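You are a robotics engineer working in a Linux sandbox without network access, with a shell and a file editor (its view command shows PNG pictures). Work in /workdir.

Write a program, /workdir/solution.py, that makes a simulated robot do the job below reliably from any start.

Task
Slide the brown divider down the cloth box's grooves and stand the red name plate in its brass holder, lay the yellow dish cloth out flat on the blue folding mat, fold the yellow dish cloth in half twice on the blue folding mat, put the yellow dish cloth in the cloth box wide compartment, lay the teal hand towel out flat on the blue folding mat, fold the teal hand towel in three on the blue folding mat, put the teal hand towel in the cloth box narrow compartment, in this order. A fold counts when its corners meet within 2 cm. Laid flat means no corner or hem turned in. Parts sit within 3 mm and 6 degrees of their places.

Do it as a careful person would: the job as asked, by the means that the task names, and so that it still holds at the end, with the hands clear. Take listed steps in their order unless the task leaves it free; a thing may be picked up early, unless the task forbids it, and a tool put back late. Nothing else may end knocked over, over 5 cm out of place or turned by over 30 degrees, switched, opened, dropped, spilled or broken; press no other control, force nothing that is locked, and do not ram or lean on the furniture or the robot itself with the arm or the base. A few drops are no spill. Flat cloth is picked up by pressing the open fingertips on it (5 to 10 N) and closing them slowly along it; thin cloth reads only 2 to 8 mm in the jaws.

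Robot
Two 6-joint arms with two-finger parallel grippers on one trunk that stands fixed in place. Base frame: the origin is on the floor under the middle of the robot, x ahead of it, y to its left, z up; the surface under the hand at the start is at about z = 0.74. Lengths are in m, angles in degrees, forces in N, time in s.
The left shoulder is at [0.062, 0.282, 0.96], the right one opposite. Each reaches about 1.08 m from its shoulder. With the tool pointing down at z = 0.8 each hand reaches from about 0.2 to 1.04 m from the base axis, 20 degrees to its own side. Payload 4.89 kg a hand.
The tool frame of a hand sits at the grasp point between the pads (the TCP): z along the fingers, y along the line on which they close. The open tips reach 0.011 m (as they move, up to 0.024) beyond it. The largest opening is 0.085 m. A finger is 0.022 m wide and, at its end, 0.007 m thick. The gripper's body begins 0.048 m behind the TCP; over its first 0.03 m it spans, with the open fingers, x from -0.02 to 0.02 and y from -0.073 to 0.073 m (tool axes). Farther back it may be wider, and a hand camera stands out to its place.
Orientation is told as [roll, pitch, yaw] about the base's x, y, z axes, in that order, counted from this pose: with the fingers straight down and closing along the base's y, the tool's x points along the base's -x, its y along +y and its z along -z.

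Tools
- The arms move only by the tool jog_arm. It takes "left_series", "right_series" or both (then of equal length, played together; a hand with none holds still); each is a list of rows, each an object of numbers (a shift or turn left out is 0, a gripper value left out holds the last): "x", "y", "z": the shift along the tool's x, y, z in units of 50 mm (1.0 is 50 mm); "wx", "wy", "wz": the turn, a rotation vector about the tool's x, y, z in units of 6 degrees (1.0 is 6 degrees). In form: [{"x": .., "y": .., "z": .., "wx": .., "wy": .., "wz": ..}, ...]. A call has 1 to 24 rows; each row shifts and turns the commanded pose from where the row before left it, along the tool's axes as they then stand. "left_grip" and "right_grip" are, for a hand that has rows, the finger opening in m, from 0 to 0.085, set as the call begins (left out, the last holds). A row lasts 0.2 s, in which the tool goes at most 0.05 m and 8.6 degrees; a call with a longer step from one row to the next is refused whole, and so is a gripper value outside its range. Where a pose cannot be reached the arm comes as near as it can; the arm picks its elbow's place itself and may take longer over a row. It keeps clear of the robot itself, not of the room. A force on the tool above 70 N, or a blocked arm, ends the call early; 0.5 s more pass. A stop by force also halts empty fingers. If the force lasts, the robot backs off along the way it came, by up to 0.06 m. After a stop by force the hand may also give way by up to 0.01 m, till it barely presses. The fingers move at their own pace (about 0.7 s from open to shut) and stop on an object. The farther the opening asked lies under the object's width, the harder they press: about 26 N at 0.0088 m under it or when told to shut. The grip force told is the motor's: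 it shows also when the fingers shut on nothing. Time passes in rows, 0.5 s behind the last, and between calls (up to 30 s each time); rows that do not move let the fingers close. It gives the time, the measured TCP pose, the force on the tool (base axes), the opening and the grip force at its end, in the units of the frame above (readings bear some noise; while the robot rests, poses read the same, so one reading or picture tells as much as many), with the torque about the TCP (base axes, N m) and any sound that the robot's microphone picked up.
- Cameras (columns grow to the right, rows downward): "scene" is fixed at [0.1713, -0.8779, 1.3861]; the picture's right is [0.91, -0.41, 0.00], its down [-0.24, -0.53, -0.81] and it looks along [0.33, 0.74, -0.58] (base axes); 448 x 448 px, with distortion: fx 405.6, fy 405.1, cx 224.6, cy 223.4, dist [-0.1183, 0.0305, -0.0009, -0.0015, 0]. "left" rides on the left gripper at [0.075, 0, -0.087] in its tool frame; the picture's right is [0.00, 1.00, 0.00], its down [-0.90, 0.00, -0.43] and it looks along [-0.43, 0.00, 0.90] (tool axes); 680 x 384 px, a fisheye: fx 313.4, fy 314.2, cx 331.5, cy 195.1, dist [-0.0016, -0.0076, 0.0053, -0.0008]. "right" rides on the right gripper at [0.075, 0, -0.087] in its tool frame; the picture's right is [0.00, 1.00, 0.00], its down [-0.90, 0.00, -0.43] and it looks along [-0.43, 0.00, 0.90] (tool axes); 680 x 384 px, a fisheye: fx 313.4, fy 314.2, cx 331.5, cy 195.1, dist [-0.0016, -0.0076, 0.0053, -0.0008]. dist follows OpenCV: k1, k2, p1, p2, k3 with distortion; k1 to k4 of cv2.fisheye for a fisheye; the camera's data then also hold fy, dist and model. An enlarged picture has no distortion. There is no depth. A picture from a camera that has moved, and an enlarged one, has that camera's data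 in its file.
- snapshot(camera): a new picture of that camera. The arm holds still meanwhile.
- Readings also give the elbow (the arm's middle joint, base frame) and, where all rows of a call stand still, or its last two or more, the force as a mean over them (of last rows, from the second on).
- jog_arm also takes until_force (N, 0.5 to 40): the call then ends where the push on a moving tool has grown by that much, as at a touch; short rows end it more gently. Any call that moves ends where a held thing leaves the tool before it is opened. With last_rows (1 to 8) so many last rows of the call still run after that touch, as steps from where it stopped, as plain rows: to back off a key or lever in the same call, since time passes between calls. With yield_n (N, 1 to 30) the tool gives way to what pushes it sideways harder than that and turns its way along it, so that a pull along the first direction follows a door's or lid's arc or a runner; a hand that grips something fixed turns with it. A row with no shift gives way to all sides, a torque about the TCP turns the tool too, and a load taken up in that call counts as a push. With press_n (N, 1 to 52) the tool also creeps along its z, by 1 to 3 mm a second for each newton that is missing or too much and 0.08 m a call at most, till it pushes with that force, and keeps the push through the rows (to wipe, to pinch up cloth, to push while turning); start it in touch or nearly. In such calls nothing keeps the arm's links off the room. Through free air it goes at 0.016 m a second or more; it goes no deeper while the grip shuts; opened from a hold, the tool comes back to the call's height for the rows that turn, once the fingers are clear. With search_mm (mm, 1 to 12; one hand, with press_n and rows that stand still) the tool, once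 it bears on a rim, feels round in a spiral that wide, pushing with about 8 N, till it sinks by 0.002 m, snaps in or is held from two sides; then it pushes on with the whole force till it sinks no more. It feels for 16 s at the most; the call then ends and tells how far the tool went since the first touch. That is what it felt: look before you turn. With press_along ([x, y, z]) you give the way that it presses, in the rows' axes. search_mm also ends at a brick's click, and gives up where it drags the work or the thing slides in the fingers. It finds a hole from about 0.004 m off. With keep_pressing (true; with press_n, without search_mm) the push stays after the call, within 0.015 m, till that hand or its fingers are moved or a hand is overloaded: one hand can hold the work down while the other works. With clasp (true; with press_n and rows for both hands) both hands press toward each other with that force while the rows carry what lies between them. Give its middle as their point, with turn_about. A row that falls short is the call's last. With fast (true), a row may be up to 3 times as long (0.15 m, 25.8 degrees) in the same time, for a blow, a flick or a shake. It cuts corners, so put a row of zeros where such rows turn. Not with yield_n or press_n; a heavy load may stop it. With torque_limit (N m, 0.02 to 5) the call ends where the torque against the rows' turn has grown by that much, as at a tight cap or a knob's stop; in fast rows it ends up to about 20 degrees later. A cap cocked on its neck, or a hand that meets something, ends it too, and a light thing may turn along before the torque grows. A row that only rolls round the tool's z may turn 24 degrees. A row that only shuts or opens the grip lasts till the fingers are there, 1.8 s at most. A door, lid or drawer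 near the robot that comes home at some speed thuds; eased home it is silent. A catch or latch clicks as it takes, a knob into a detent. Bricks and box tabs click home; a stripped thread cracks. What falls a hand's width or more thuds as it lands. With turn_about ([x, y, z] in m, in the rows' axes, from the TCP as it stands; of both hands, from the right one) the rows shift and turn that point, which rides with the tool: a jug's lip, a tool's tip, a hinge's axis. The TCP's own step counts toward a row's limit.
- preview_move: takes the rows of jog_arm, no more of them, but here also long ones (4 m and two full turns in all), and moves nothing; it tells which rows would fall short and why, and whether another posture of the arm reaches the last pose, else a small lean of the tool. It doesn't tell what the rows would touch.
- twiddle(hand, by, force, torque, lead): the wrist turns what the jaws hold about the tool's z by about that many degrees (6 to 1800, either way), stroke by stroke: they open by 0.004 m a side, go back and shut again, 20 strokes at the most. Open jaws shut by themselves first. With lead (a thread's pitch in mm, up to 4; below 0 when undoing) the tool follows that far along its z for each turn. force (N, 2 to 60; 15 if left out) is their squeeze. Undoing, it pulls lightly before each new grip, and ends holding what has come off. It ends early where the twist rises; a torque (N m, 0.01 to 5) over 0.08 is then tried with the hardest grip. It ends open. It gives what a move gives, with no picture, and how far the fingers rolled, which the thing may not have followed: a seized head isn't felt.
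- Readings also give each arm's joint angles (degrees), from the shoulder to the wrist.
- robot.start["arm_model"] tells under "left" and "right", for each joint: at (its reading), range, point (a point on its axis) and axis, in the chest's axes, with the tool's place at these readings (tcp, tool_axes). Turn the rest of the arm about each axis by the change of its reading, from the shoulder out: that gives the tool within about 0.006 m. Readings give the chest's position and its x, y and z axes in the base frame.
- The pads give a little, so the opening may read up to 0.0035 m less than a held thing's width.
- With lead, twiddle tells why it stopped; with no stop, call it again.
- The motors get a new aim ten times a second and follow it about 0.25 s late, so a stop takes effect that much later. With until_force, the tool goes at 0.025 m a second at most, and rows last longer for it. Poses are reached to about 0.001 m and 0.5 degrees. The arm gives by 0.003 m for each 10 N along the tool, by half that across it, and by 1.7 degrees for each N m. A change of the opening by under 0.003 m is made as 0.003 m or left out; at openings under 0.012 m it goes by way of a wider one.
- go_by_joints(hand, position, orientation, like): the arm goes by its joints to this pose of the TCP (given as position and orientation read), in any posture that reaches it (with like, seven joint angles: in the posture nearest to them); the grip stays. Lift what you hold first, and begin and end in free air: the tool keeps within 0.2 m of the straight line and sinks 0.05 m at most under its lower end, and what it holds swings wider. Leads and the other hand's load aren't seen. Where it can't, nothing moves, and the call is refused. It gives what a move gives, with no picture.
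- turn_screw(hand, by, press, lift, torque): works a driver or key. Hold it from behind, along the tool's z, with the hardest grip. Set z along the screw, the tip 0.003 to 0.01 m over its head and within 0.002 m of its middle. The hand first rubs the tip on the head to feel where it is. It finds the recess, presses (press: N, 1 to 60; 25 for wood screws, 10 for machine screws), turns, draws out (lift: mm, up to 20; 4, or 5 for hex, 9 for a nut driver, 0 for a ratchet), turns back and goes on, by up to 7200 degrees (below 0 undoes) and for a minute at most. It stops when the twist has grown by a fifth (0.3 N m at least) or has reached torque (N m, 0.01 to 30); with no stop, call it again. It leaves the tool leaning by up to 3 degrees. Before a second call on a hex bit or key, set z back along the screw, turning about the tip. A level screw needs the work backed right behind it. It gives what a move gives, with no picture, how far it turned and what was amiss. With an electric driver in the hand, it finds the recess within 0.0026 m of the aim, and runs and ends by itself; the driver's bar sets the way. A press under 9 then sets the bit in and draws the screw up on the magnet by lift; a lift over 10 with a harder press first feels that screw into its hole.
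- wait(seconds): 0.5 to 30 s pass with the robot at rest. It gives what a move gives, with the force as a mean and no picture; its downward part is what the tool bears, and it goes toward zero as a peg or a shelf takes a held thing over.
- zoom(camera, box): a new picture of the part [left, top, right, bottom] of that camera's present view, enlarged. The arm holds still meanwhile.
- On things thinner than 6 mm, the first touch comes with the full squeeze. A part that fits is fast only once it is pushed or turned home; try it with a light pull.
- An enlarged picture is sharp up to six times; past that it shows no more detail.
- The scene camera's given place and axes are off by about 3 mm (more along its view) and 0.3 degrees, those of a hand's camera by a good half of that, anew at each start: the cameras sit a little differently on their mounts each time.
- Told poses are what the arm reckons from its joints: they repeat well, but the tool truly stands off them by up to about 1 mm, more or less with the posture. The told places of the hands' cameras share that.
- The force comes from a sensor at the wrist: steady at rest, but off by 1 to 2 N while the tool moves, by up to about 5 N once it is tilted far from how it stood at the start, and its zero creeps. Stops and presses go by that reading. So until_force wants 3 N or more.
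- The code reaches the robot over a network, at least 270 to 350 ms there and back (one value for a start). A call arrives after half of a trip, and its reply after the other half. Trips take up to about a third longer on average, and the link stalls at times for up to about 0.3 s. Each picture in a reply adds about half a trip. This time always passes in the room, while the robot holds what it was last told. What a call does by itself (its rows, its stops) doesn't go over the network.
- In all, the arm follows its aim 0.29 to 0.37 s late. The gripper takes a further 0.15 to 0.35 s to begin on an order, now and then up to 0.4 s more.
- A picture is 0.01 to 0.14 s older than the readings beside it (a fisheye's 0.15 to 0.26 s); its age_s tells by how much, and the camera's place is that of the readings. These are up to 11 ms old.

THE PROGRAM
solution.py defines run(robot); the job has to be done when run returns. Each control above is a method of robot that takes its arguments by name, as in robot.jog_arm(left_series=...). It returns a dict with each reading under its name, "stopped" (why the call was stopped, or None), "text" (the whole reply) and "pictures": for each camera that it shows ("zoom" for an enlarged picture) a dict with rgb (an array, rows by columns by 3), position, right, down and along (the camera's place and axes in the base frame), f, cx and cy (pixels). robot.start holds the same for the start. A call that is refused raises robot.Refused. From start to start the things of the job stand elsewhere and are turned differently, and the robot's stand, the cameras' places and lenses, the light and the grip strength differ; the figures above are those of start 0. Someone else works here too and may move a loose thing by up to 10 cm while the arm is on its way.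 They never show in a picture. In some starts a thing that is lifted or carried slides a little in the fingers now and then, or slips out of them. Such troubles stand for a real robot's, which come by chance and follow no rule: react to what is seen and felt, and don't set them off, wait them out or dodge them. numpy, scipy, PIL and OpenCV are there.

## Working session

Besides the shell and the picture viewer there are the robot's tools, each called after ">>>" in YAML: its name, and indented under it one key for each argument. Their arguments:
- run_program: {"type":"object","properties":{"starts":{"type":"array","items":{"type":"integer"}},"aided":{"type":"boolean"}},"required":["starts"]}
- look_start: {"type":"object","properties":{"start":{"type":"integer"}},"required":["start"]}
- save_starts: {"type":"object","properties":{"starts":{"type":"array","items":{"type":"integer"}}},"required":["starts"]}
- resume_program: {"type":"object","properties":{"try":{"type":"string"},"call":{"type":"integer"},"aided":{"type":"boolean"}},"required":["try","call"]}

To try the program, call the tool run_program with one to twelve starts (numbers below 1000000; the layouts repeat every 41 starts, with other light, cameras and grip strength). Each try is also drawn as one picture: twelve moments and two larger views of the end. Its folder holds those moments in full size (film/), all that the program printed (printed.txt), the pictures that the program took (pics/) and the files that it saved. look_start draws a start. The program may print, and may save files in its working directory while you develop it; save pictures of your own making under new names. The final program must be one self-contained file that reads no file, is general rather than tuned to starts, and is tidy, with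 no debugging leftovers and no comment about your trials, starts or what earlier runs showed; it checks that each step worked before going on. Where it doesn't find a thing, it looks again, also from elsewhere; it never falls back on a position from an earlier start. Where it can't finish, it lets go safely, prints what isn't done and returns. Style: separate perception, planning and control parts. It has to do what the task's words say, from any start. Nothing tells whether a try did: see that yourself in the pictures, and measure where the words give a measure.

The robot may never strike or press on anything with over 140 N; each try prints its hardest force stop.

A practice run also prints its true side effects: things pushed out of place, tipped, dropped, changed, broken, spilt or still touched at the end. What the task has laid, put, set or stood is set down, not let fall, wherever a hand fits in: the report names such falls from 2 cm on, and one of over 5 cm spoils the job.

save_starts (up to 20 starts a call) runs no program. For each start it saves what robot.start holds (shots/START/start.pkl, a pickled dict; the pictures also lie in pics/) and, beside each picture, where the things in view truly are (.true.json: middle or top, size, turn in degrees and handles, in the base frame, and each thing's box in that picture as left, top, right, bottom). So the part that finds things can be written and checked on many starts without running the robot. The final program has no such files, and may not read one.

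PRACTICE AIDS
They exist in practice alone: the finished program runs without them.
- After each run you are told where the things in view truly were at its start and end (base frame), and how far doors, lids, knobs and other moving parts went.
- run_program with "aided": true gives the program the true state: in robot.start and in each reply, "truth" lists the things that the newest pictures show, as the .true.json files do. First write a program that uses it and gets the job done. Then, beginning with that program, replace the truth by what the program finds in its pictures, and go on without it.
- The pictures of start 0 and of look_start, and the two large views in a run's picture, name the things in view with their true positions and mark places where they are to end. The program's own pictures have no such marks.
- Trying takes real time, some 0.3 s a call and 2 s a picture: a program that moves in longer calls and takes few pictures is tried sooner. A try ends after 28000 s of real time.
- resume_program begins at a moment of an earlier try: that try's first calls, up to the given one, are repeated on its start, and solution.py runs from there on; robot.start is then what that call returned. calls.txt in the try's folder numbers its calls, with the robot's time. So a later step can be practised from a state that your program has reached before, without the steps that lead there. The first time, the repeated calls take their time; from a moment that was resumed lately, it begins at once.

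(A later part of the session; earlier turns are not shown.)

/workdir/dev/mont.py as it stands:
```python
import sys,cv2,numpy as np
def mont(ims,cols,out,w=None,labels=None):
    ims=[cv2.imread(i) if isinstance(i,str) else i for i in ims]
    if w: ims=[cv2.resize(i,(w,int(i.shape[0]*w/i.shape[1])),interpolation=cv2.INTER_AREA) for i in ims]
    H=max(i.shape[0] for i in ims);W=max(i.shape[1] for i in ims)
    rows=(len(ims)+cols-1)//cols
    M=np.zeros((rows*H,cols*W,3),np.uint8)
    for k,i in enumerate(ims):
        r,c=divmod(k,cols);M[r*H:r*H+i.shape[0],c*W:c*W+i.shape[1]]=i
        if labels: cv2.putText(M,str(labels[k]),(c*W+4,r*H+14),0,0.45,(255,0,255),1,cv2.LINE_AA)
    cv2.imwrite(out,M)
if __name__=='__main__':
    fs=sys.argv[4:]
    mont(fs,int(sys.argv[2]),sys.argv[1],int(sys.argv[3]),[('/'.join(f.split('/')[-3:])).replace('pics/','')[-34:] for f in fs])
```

>>> run_program:
  starts: [4,14,32,2,5,17,0,1,3,6,11,13]
  aided: true

```text
start 4: the program ran to its end; ended at 195 s after 101 calls; force stops 0; side effects: none; picture: runs/020_start4/film.png
truly, at the start (base frame, m): brown divider middle [0.798, -0.131, 0.768], turned -82.0 degrees; red name plate middle [0.857, -0.123, 0.781], turned -82.0 degrees; yellow dish cloth middle [0.527, 0.236, 0.76], its own corners [[0.515, 0.248, 0.741], [0.494, 0.167, 0.745], [0.604, 0.223, 0.741], [0.523, 0.333, 0.741]], 21% lying open; blue folding mat top [0.57, -0.03, 0.742], turned -90.0 degrees; cloth box wide compartment top [0.637, -0.38, 0.746], turned -90.0 degrees; teal hand towel middle [0.749, 0.27, 0.755], its own corners [[0.778, 0.363, 0.764], [0.818, 0.284, 0.741], [0.819, 0.158, 0.744], [0.644, 0.248, 0.741]], 41% lying open; cloth box narrow compartment top [0.483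, -0.38, 0.746], turned -90.0 degrees; cloth box middle [0.585, -0.38, 0.758], turned -90.0 degrees; slotted rest middle [0.828, -0.127, 0.749], turned -82.0 degrees
truly, at the end (base frame, m): brown divider middle [0.798, -0.131, 0.768], turned -82.0 degrees; red name plate middle [0.857, -0.123, 0.781], turned -82.0 degrees; yellow dish cloth middle [0.547, -0.047, 0.746], its own corners [[0.694, 0.084, 0.743], [0.669, -0.201, 0.743], [0.437, -0.096, 0.776], [0.424, 0.074, 0.743]], 88% lying open; blue folding mat top [0.57, -0.03, 0.742], turned -90.0 degrees; cloth box wide compartment top [0.637, -0.38, 0.746], turned -90.0 degrees; teal hand towel middle [0.749, 0.27, 0.755], its own corners [[0.778, 0.363, 0.764], [0.818, 0.284, 0.741], [0.819, 0.158, 0.744], [0.644, 0.248, 0.741]], 41% lying open; cloth box narrow compartment top [0.483, -0.38, 0.746], turned -90.0 degrees
Traceback (most recent call last):
  File "solution.py", line 1140, in run
    try: f(robot)
         ~^^^^^^^
  File "solution.py", line 1207, in run
    J.flatten()
    ~~~~~~~~~^^
  File "solution.py", line 1117, in flatten
    raise StepFailed(f"the {self.cloth.name} does not lie flat")
<run_path>.StepFailed: the yellow dish cloth does not lie flat

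start 14: the program ran to its end; ended at 177 s after 84 calls; force stops 0; side effects: none; picture: runs/020_start14/film.png
truly, at the start (base frame, m): brown divider middle [0.807, -0.002, 0.768], turned -88.0 degrees; red name plate middle [0.867, 0.0, 0.781], turned -88.0 degrees; yellow dish cloth middle [0.498, 0.352, 0.758], its own corners [[0.472, 0.369, 0.741], [0.444, 0.296, 0.746], [0.561, 0.341, 0.741], [0.466, 0.441, 0.741]], 26% lying open; blue folding mat top [0.57, 0.02, 0.742], turned -90.0 degrees; cloth box wide compartment top [0.637, -0.33, 0.746], turned -90.0 degrees; teal hand towel middle [0.74, 0.325, 0.754], its own corners [[0.782, 0.411, 0.759], [0.808, 0.333, 0.744], [0.782, 0.207, 0.741], [0.646, 0.305, 0.741]], 35% lying open; cloth box narrow compartment top [0.483, -0.33, 0.746], turned -90.0 degrees; cloth box middle [0.585, -0.33, 0.758], turned -90.0 degrees; slotted rest middle [0.837, -0.001, 0.749], turned -88.0 degrees; broom cupboard door middle [0.509, 0.85, 1.015], turned to 0.0 degrees (shut 0.0, open 108.0)
truly, at the end (base frame, m): brown divider middle [0.807, -0.002, 0.768], turned -88.0 degrees; red name plate middle [0.867, 0.0, 0.781], turned -88.0 degrees; yellow dish cloth middle [0.638, -0.338, 0.751], its own corners [[0.54, -0.314, 0.752], [0.593, -0.274, 0.768], [0.575, -0.27, 0.749], [0.579, -0.26, 0.747]], 29% lying open; blue folding mat top [0.57, 0.02, 0.742], turned -90.0 degrees; cloth box wide compartment top [0.637, -0.33, 0.746], turned -90.0 degrees; teal hand towel middle [0.74, 0.325, 0.754], its own corners [[0.782, 0.411, 0.759], [0.808, 0.333, 0.744], [0.782, 0.207, 0.741], [0.646, 0.305, 0.741]], 35% lying open; cloth box narrow compartment top [0.483, -0.33, 0.746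], turned -90.0 degrees; cloth box middle [0.585, -0.33, 0.758], turned -90.0 degrees; slotted rest middle [0.837, -0.001, 0.749], turned -88.0 degrees
truly, parts that move: broom cupboard door turns from 0 (shut) to 108 (open) degrees: 0 at the start, 0 to 0 on the way, 0 at the end; number thirty-four staff locker door turns from 0 (shut) to 92 (open) degrees: 0 at the start, 0 to 0 on the way, 0 at the end

start 32: the program ran to its end; ended at 180 s after 95 calls; force stops 0; side effects: none; picture: runs/020_start32/film.png
truly, at the start (base frame, m): brown divider middle [0.81, -0.123, 0.768], turned -80.0 degrees; red name plate middle [0.869, -0.112, 0.781], turned -80.0 degrees; yellow dish cloth middle [0.478, 0.2, 0.759], its own corners [[0.465, 0.202, 0.741], [0.466, 0.139, 0.741], [0.564, 0.177, 0.741], [0.455, 0.29, 0.741]], 20% lying open; blue folding mat top [0.57, -0.08, 0.742], turned -90.0 degrees; cloth box wide compartment top [0.638, -0.43, 0.746], turned -90.0 degrees; teal hand towel middle [0.707, 0.198, 0.753], its own corners [[0.787, 0.307, 0.741], [0.783, 0.166, 0.741], [0.716, 0.068, 0.745], [0.572, 0.213, 0.741]], 50% lying open; cloth box narrow compartment top [0.484, -0.43, 0.746], turned -90.0 degrees; cloth box middle [0.585, -0.43, 0.758], turned -90.0 degrees
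truly, at the end (base frame, m): brown divider middle [0.81, -0.123, 0.768], turned -80.0 degrees; red name plate middle [0.869, -0.112, 0.781], turned -80.0 degrees; yellow dish cloth middle [0.496, -0.076, 0.745], its own corners [[0.444, -0.221, 0.762], [0.433, -0.217, 0.743], [0.424, 0.067, 0.743], [0.422, 0.057, 0.744]], 50% lying open; blue folding mat top [0.57, -0.08, 0.742], turned -90.0 degrees; cloth box wide compartment top [0.638, -0.43, 0.746], turned -90.0 degrees; teal hand towel middle [0.707, 0.198, 0.753], its own corners [[0.787, 0.307, 0.741], [0.783, 0.166, 0.741], [0.716, 0.068, 0.745], [0.572, 0.213, 0.741]], 50% lying open; cloth box narrow compartment top [0.484, -0.43, 0.746], turned -90.0 degrees; slotted rest middle [0.839, -0.117, 0.749], turned -80.0 degrees; cloth box middle [0.585, -0.43, 0.758], turned -90.0 degrees
Traceback (most recent call last):
  File "solution.py", line 1140, in run
    try: f(robot)
         ~^^^^^^^
  File "solution.py", line 1209, in run
    J.fold([-1,0],1.0,1) and J.fold([0,1],1.0,2) or 1/0
                                                    ~^~
ZeroDivisionError: division by zero

start 2: the program ran to its end; ended at 257 s after 132 calls; force stops 0; side effects: none; picture: runs/020_start2/film.png
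truly, at the start (base frame, m): brown divider middle [0.935, -0.202, 0.768], turned -84.0 degrees; red name plate middle [0.994, -0.196, 0.781], turned -84.0 degrees; yellow dish cloth middle [0.603, 0.25, 0.759], its own corners [[0.589, 0.253, 0.741], [0.593, 0.186, 0.741], [0.683, 0.245, 0.741], [0.572, 0.336, 0.741]], 21% lying open; blue folding mat top [0.67, -0.08, 0.742], turned -90.0 degrees; cloth box wide compartment top [0.738, -0.43, 0.746], turned -90.0 degrees; teal hand towel middle [0.812, 0.205, 0.752], its own corners [[0.891, 0.285, 0.773], [0.884, 0.178, 0.741], [0.848, 0.086, 0.743], [0.694, 0.232, 0.742]], 44% lying open; cloth box narrow compartment top [0.584, -0.43, 0.746], turned -90.0 degrees; cloth box middle [0.685, -0.43, 0.758], turned -90.0 degrees
truly, at the end (base frame, m): brown divider middle [0.935, -0.202, 0.768], turned -84.0 degrees; red name plate middle [0.994, -0.196, 0.781], turned -84.0 degrees; yellow dish cloth middle [0.591, -0.088, 0.746], its own corners [[0.527, -0.223, 0.759], [0.519, -0.206, 0.743], [0.538, 0.057, 0.745], [0.541, 0.043, 0.757]], 47% lying open; blue folding mat top [0.67, -0.08, 0.742], turned -90.0 degrees; cloth box wide compartment top [0.738, -0.43, 0.746], turned -90.0 degrees; teal hand towel middle [0.812, 0.205, 0.752], its own corners [[0.891, 0.285, 0.773], [0.884, 0.178, 0.741], [0.848, 0.086, 0.743], [0.694, 0.232, 0.742]], 44% lying open; cloth box narrow compartment top [0.584, -0.43, 0.746], turned -90.0 degrees; cloth box middle [0.685, -0.43, 0.758], turned -90.0 degrees; slotted rest middle [0.964, -0.199, 0.749], turned -84.0 degrees
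Traceback (most recent call last):
  File "solution.py", line 1140, in run
    try: f(robot)
         ~^^^^^^^
  File "solution.py", line 1209, in run
    J.fold([-1,0],1.0,1) and J.fold([0,1],1.0,2) or 1/0
                                                    ~^~
ZeroDivisionError: division by zero

start 5: the program ran to its end; ended at 178 s after 92 calls; force stops 0; side effects: none; picture: runs/020_start5/film.png
truly, at the start (base frame, m): brown divider middle [0.912, -0.01, 0.768], turned -105.0 degrees; red name plate middle [0.97, -0.026, 0.781], turned -105.0 degrees; yellow dish cloth middle [0.588, 0.305, 0.759], its own corners [[0.575, 0.319, 0.741], [0.546, 0.243, 0.743], [0.653, 0.286, 0.741], [0.567, 0.398, 0.741]], 23% lying open; blue folding mat top [0.67, 0.02, 0.742], turned -90.0 degrees; cloth box wide compartment top [0.738, -0.33, 0.746], turned -90.0 degrees; teal hand towel middle [0.805, 0.332, 0.752], its own corners [[0.843, 0.42, 0.762], [0.876, 0.336, 0.741], [0.869, 0.218, 0.743], [0.71, 0.331, 0.742]], 40% lying open; cloth box narrow compartment top [0.584, -0.33, 0.746], turned -90.0 degrees; cloth box middle [0.685, -0.33, 0.758], turned -90.0 degrees; slotted rest middle [0.941, -0.018, 0.749], turned -105.0 degrees
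truly, at the end (base frame, m): brown divider middle [0.912, -0.01, 0.768], turned -105.0 degrees; red name plate middle [0.97, -0.026, 0.781], turned -105.0 degrees; yellow dish cloth middle [0.667, 0.028, 0.744], its own corners [[0.794, 0.172, 0.743], [0.801, -0.106, 0.743], [0.557, -0.119, 0.743], [0.526, 0.153, 0.764]], 94% lying open; blue folding mat top [0.67, 0.02, 0.742], turned -90.0 degrees; cloth box wide compartment top [0.738, -0.33, 0.746], turned -90.0 degrees; teal hand towel middle [0.805, 0.332, 0.752], its own corners [[0.843, 0.42, 0.762], [0.876, 0.336, 0.741], [0.869, 0.218, 0.743], [0.71, 0.331, 0.742]], 40% lying open; cloth box narrow compartment top [0.584, -0.33, 0.746], turned -90.0 degrees; cloth box middle [0.685, -0.33, 0.758], turned -90.0 degrees
Traceback (most recent call last):
  File "solution.py", line 1140, in run
    try: f(robot)
         ~^^^^^^^
  File "solution.py", line 1209, in run
    J.fold([-1,0],1.0,1) and J.fold([0,1],1.0,2) or 1/0
                                                    ~^~
ZeroDivisionError: division by zero

start 17: the program ran to its end; ended at 162 s after 84 calls; force stops 0; side effects: none; picture: runs/020_start17/film.png
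truly, at the start (base frame, m): brown divider middle [0.89, -0.248, 0.768], turned -91.0 degrees; red name plate middle [0.95, -0.248, 0.781], turned -91.0 degrees; yellow dish cloth middle [0.609, 0.177, 0.758], its own corners [[0.587, 0.185, 0.741], [0.597, 0.119, 0.741], [0.644, 0.171, 0.741], [0.604, 0.275, 0.742]], 25% lying open; blue folding mat top [0.67, -0.13, 0.742], turned -90.0 degrees; cloth box wide compartment top [0.737, -0.48, 0.746], turned -90.0 degrees; teal hand towel middle [0.86, 0.166, 0.755], its own corners [[0.894, 0.255, 0.765], [0.931, 0.177, 0.741], [0.938, 0.064, 0.741], [0.764, 0.152, 0.741]], 38% lying open; cloth box narrow compartment top [0.583, -0.48, 0.746], turned -90.0 degrees; cloth box middle [0.685, -0.48, 0.758], turned -90.0 degrees
truly, at the end (base frame, m): brown divider middle [0.89, -0.248, 0.768], turned -91.0 degrees; red name plate middle [0.95, -0.248, 0.781], turned -91.0 degrees; yellow dish cloth middle [0.736, -0.484, 0.754], its own corners [[0.657, -0.418, 0.755], [0.678, -0.4, 0.749], [0.748, -0.574, 0.76], [0.668, -0.411, 0.764]], 26% lying open; blue folding mat top [0.67, -0.13, 0.742], turned -90.0 degrees; cloth box wide compartment top [0.737, -0.48, 0.746], turned -90.0 degrees; teal hand towel middle [0.86, 0.166, 0.755], its own corners [[0.894, 0.255, 0.765], [0.931, 0.177, 0.741], [0.938, 0.064, 0.741], [0.764, 0.152, 0.741]], 38% lying open; cloth box narrow compartment top [0.583, -0.48, 0.746], turned -90.0 degrees; cloth box middle [0.685, -0.48, 0.758], turned -90.0 degrees; slotted rest middle [0.92, -0.248, 0.749], turned -91.0 degrees

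start 0: the program ran to its end; ended at 206 s after 104 calls; force stops 0; side effects: none; picture: runs/020_start0/film.png
truly, at the start (base frame, m): brown divider middle [0.751, -0.1, 0.768], turned -98.0 degrees; red name plate middle [0.81, -0.108, 0.781], turned -98.0 degrees; yellow dish cloth middle [0.49, 0.266, 0.76], its own corners [[0.451, 0.293, 0.741], [0.48, 0.198, 0.747], [0.558, 0.242, 0.741], [0.505, 0.369, 0.741]], 23% lying open; blue folding mat top [0.52, -0.03, 0.742], turned -90.0 degrees; cloth box wide compartment top [0.587, -0.38, 0.746], turned -90.0 degrees; teal hand towel middle [0.691, 0.291, 0.754], its own corners [[0.685, 0.426, 0.741], [0.767, 0.296, 0.741], [0.752, 0.17, 0.747], [0.609, 0.3, 0.741]], 43% lying open; cloth box narrow compartment top [0.433, -0.38, 0.746], turned -90.0 degrees; cloth box middle [0.535, -0.38, 0.758], turned -90.0 degrees; slotted rest middle [0.781, -0.104, 0.749], turned -98.0 degrees
truly, at the end (base frame, m): brown divider middle [0.751, -0.1, 0.768], turned -98.0 degrees; red name plate middle [0.81, -0.108, 0.781], turned -98.0 degrees; yellow dish cloth middle [0.49, 0.266, 0.76], its own corners [[0.451, 0.293, 0.741], [0.48, 0.198, 0.747], [0.558, 0.242, 0.741], [0.505, 0.369, 0.741]], 23% lying open; blue folding mat top [0.52, -0.03, 0.742], turned -90.0 degrees; cloth box wide compartment top [0.587, -0.38, 0.746], turned -90.0 degrees; teal hand towel middle [0.52, -0.028, 0.756], its own corners [[0.485, -0.032, 0.743], [0.498, -0.103, 0.743], [0.554, -0.112, 0.743], [0.619, 0.068, 0.754]], 34% lying open; cloth box narrow compartment top [0.433, -0.38, 0.746], turned -90.0 degrees
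Traceback (most recent call last):
  File "solution.py", line 1140, in run
    try: f(robot)
         ~^^^^^^^
  File "solution.py", line 1207, in run
    J.flatten()
    ~~~~~~~~~^^
  File "solution.py", line 1117, in flatten
    raise StepFailed(f"the {self.cloth.name} does not lie flat")
<run_path>.StepFailed: the teal hand towel does not lie flat

start 1: the program ran to its end; ended at 190 s after 101 calls; force stops 0; side effects: none; picture: runs/020_start1/film.png
truly, at the start (base frame, m): brown divider middle [0.774, -0.19, 0.768], turned -85.0 degrees; red name plate middle [0.833, -0.185, 0.781], turned -85.0 degrees; yellow dish cloth middle [0.484, 0.157, 0.757], its own corners [[0.466, 0.166, 0.741], [0.444, 0.1, 0.743], [0.569, 0.157, 0.741], [0.481, 0.259, 0.741]], 23% lying open; blue folding mat top [0.52, -0.13, 0.742], turned -90.0 degrees; cloth box wide compartment top [0.587, -0.48, 0.746], turned -90.0 degrees; teal hand towel middle [0.7, 0.173, 0.756], its own corners [[0.721, 0.269, 0.759], [0.763, 0.196, 0.741], [0.786, 0.088, 0.741], [0.601, 0.127, 0.742]], 38% lying open; cloth box narrow compartment top [0.433, -0.48, 0.746], turned -90.0 degrees; cloth box middle [0.535, -0.48, 0.758], turned -90.0 degrees; slotted rest middle [0.804, -0.187, 0.749], turned -85.0 degrees
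truly, at the end (base frame, m): brown divider middle [0.774, -0.19, 0.768], turned -85.0 degrees; red name plate middle [0.833, -0.185, 0.781], turned -85.0 degrees; yellow dish cloth middle [0.484, 0.157, 0.757], its own corners [[0.466, 0.166, 0.741], [0.444, 0.1, 0.743], [0.569, 0.157, 0.741], [0.481, 0.259, 0.741]], 23% lying open; blue folding mat top [0.52, -0.13, 0.742], turned -90.0 degrees; cloth box wide compartment top [0.587, -0.48, 0.746], turned -90.0 degrees; teal hand towel middle [0.69, 0.176, 0.754], its own corners [[0.7, 0.289, 0.769], [0.769, 0.225, 0.741], [0.743, 0.051, 0.741], [0.62, 0.171, 0.763]], 34% lying open; cloth box narrow compartment top [0.433, -0.48, 0.746], turned -90.0 degrees; cloth box middle [0.535, -0.48, 0.758], turned -90.0 degrees; slotted rest middle [0.804, -0.187, 0.749], turned -85.0 degrees
Traceback (most recent call last):
  File "solution.py", line 1140, in run
    try: f(robot)
         ~^^^^^^^
  File "solution.py", line 1207, in run
    J.flatten()
    ~~~~~~~~~^^
  File "solution.py", line 1117, in flatten
    raise StepFailed(f"the {self.cloth.name} does not lie flat")
<run_path>.StepFailed: the teal hand towel does not lie flat

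start 3: the program ran to its end; ended at 125 s after 64 calls; force stops 0; side effects: none; picture: runs/020_start3/film.png
truly, at the start (base frame, m): brown divider middle [0.828, -0.113, 0.768], turned -93.0 degrees; red name plate middle [0.888, -0.116, 0.781], turned -93.0 degrees; yellow dish cloth middle [0.572, 0.214, 0.756], its own corners [[0.544, 0.204, 0.741], [0.568, 0.14, 0.741], [0.624, 0.221, 0.741], [0.513, 0.308, 0.741]], 29% lying open; blue folding mat top [0.62, -0.13, 0.742], turned -90.0 degrees; cloth box wide compartment top [0.687, -0.48, 0.746], turned -90.0 degrees; teal hand towel middle [0.795, 0.177, 0.755], its own corners [[0.855, 0.257, 0.754], [0.864, 0.179, 0.741], [0.845, 0.062, 0.747], [0.692, 0.166, 0.741]], 36% lying open; cloth box narrow compartment top [0.533, -0.48, 0.746], turned -90.0 degrees; cloth box middle [0.635, -0.48, 0.758], turned -90.0 degrees; slotted rest middle [0.858, -0.114, 0.749], turned -93.0 degrees
truly, at the end (base frame, m): brown divider middle [0.828, -0.113, 0.768], turned -93.0 degrees; red name plate middle [0.888, -0.116, 0.781], turned -93.0 degrees; yellow dish cloth middle [0.572, 0.214, 0.756], its own corners [[0.544, 0.204, 0.741], [0.568, 0.14, 0.741], [0.624, 0.221, 0.741], [0.513, 0.308, 0.741]], 29% lying open; blue folding mat top [0.62, -0.13, 0.742], turned -90.0 degrees; cloth box wide compartment top [0.687, -0.48, 0.746], turned -90.0 degrees; teal hand towel middle [0.671, -0.129, 0.751], its own corners [[0.72, -0.017, 0.756], [0.754, -0.201, 0.743], [0.704, -0.224, 0.75], [0.649, -0.025, 0.761]], 49% lying open; cloth box narrow compartment top [0.533, -0.48, 0.746], turned -90.0 degrees; slotted rest middle [0.858, -0.114, 0.749], turned -93.0 degrees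; cloth box middle [0.635, -0.48, 0.758], turned -90.0 degrees
Traceback (most recent call last):
  File "solution.py", line 1140, in run
    try: f(robot)
         ~^^^^^^^
  File "solution.py", line 1214, in run
    J.fold([1,0],0.655,1) and J.fold([-1,0],0.99,1) or 1/0
                                                       ~^~
ZeroDivisionError: division by zero

start 6: the program ran to its end; ended at 91 s after 51 calls; force stops 0; side effects: none; picture: runs/020_start6/film.png
truly, at the start (base frame, m): brown divider middle [0.74, 0.042, 0.768], turned -84.0 degrees; red name plate middle [0.799, 0.048, 0.781], turned -84.0 degrees; yellow dish cloth middle [0.456, 0.366, 0.758], its own corners [[0.431, 0.367, 0.741], [0.398, 0.309, 0.744], [0.526, 0.342, 0.741], [0.437, 0.468, 0.741]], 28% lying open; blue folding mat top [0.52, 0.02, 0.742], turned -90.0 degrees; cloth box wide compartment top [0.587, -0.33, 0.746], turned -90.0 degrees; teal hand towel middle [0.69, 0.371, 0.754], its own corners [[0.748, 0.451, 0.75], [0.767, 0.38, 0.741], [0.745, 0.255, 0.751], [0.575, 0.345, 0.741]], 39% lying open; cloth box narrow compartment top [0.433, -0.33, 0.746], turned -90.0 degrees; cloth box middle [0.535, -0.33, 0.758], turned -90.0 degrees; slotted rest middle [0.77, 0.045, 0.749], turned -84.0 degrees
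truly, at the end (base frame, m): brown divider middle [0.74, 0.042, 0.768], turned -84.0 degrees; red name plate middle [0.799, 0.048, 0.781], turned -84.0 degrees; yellow dish cloth middle [0.456, 0.365, 0.757], its own corners [[0.431, 0.367, 0.741], [0.398, 0.309, 0.744], [0.526, 0.342, 0.741], [0.437, 0.468, 0.741]], 28% lying open; blue folding mat top [0.52, 0.02, 0.742], turned -90.0 degrees; cloth box wide compartment top [0.587, -0.33, 0.746], turned -90.0 degrees; teal hand towel middle [0.571, 0.028, 0.746], its own corners [[0.633, 0.159, 0.743], [0.646, -0.075, 0.743], [0.591, -0.092, 0.749], [0.562, 0.149, 0.761]], 58% lying open; cloth box narrow compartment top [0.433, -0.33, 0.746], turned -90.0 degrees; slotted rest middle [0.77, 0.045, 0.749], turned -84.0 degrees; cloth box middle [0.535, -0.33, 0.758], turned -90.0 degrees
Traceback (most recent call last):
  File "solution.py", line 1140, in run
    try: f(robot)
         ~^^^^^^^
  File "solution.py", line 1214, in run
    J.fold([1,0],0.655,1) and J.fold([-1,0],0.99,1) or 1/0
                                                       ~^~
ZeroDivisionError: division by zero

start 11: the program ran to its end; ended at 206 s after 108 calls; force stops 0; side effects: none; picture: runs/020_start11/film.png
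truly, at the start (base frame, m): brown divider middle [0.748, -0.207, 0.768], turned -78.0 degrees; red name plate middle [0.806, -0.194, 0.781], turned -78.0 degrees; yellow dish cloth middle [0.46, 0.256, 0.76], its own corners [[0.436, 0.268, 0.741], [0.45, 0.186, 0.751], [0.528, 0.235, 0.741], [0.434, 0.342, 0.741]], 24% lying open; blue folding mat top [0.52, -0.08, 0.742], turned -90.0 degrees; cloth box wide compartment top [0.588, -0.43, 0.746], turned -90.0 degrees; teal hand towel middle [0.665, 0.227, 0.752], its own corners [[0.716, 0.356, 0.741], [0.744, 0.214, 0.741], [0.709, 0.107, 0.743], [0.533, 0.205, 0.743]], 51% lying open; cloth box narrow compartment top [0.434, -0.43, 0.746], turned -90.0 degrees; cloth box middle [0.535, -0.43, 0.758], turned -90.0 degrees; slotted rest middle [0.777, -0.2, 0.749], turned -78.0 degrees
truly, at the end (base frame, m): brown divider middle [0.748, -0.207, 0.768], turned -78.0 degrees; red name plate middle [0.806, -0.194, 0.781], turned -78.0 degrees; yellow dish cloth middle [0.479, 0.242, 0.756], its own corners [[0.437, 0.268, 0.741], [0.442, 0.18, 0.741], [0.554, 0.215, 0.741], [0.491, 0.351, 0.741]], 31% lying open; blue folding mat top [0.52, -0.08, 0.742], turned -90.0 degrees; cloth box wide compartment top [0.588, -0.43, 0.746], turned -90.0 degrees; teal hand towel middle [0.505, -0.067, 0.745], its own corners [[0.408, 0.064, 0.751], [0.607, 0.024, 0.743], [0.611, -0.201, 0.743], [0.379, -0.174, 0.743]], 94% lying open; cloth box narrow compartment top [0.434, -0.43, 0.746], turned -90.0 degrees
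Traceback (most recent call last):
  File "solution.py", line 1140, in run
    try: f(robot)
         ~^^^^^^^
  File "solution.py", line 1207, in run
    J.flatten()
    ~~~~~~~~~^^
  File "solution.py", line 1117, in flatten
    raise StepFailed(f"the {self.cloth.name} does not lie flat")
<run_path>.StepFailed: the teal hand towel does not lie flat

start 13: the program ran to its end; ended at 223 s after 111 calls; force stops 0; side effects: none; picture: runs/020_start13/film.png
truly, at the start (base frame, m): brown divider middle [0.827, -0.055, 0.768], turned -95.0 degrees; red name plate middle [0.887, -0.06, 0.781], turned -95.0 degrees; yellow dish cloth middle [0.575, 0.342, 0.758], its own corners [[0.549, 0.331, 0.741], [0.564, 0.268, 0.743], [0.646, 0.326, 0.741], [0.543, 0.438, 0.743]], 26% lying open; blue folding mat top [0.62, -0.03, 0.742], turned -90.0 degrees; cloth box wide compartment top [0.687, -0.38, 0.746], turned -90.0 degrees; teal hand towel middle [0.752, 0.273, 0.752], its own corners [[0.809, 0.394, 0.741], [0.829, 0.259, 0.741], [0.802, 0.148, 0.744], [0.626, 0.244, 0.743]], 52% lying open; cloth box narrow compartment top [0.533, -0.38, 0.746], turned -90.0 degrees; cloth box middle [0.635, -0.38, 0.758], turned -90.0 degrees; slotted rest middle [0.857, -0.057, 0.749], turned -95.0 degrees
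truly, at the end (base frame, m): brown divider middle [0.827, -0.055, 0.768], turned -95.0 degrees; red name plate middle [0.887, -0.06, 0.781], turned -95.0 degrees; yellow dish cloth middle [0.575, 0.342, 0.758], its own corners [[0.549, 0.331, 0.741], [0.564, 0.268, 0.743], [0.646, 0.326, 0.741], [0.543, 0.438, 0.743]], 26% lying open; blue folding mat top [0.62, -0.03, 0.742], turned -90.0 degrees; cloth box wide compartment top [0.688, -0.38, 0.746], turned -90.0 degrees; teal hand towel middle [0.525, -0.384, 0.753], its own corners [[0.495, -0.484, 0.783], [0.521, -0.274, 0.776], [0.541, -0.267, 0.763], [0.539, -0.472, 0.751]], 34% lying open; cloth box narrow compartment top [0.534, -0.38, 0.746], turned -90.0 degrees; cloth box middle [0.635, -0.38, 0.758], turned -90.0 degrees
```

```bash
cd /workdir; python3 dev/looks.py 10 195 runs/020_start{4,14,32,2,5,17}; cp /tmp/m.png /tmp/m2.png;  python3 dev/looks.py 10 195 runs/020_start{0,1,3,6,11,13}
```

```text
(no output)
```

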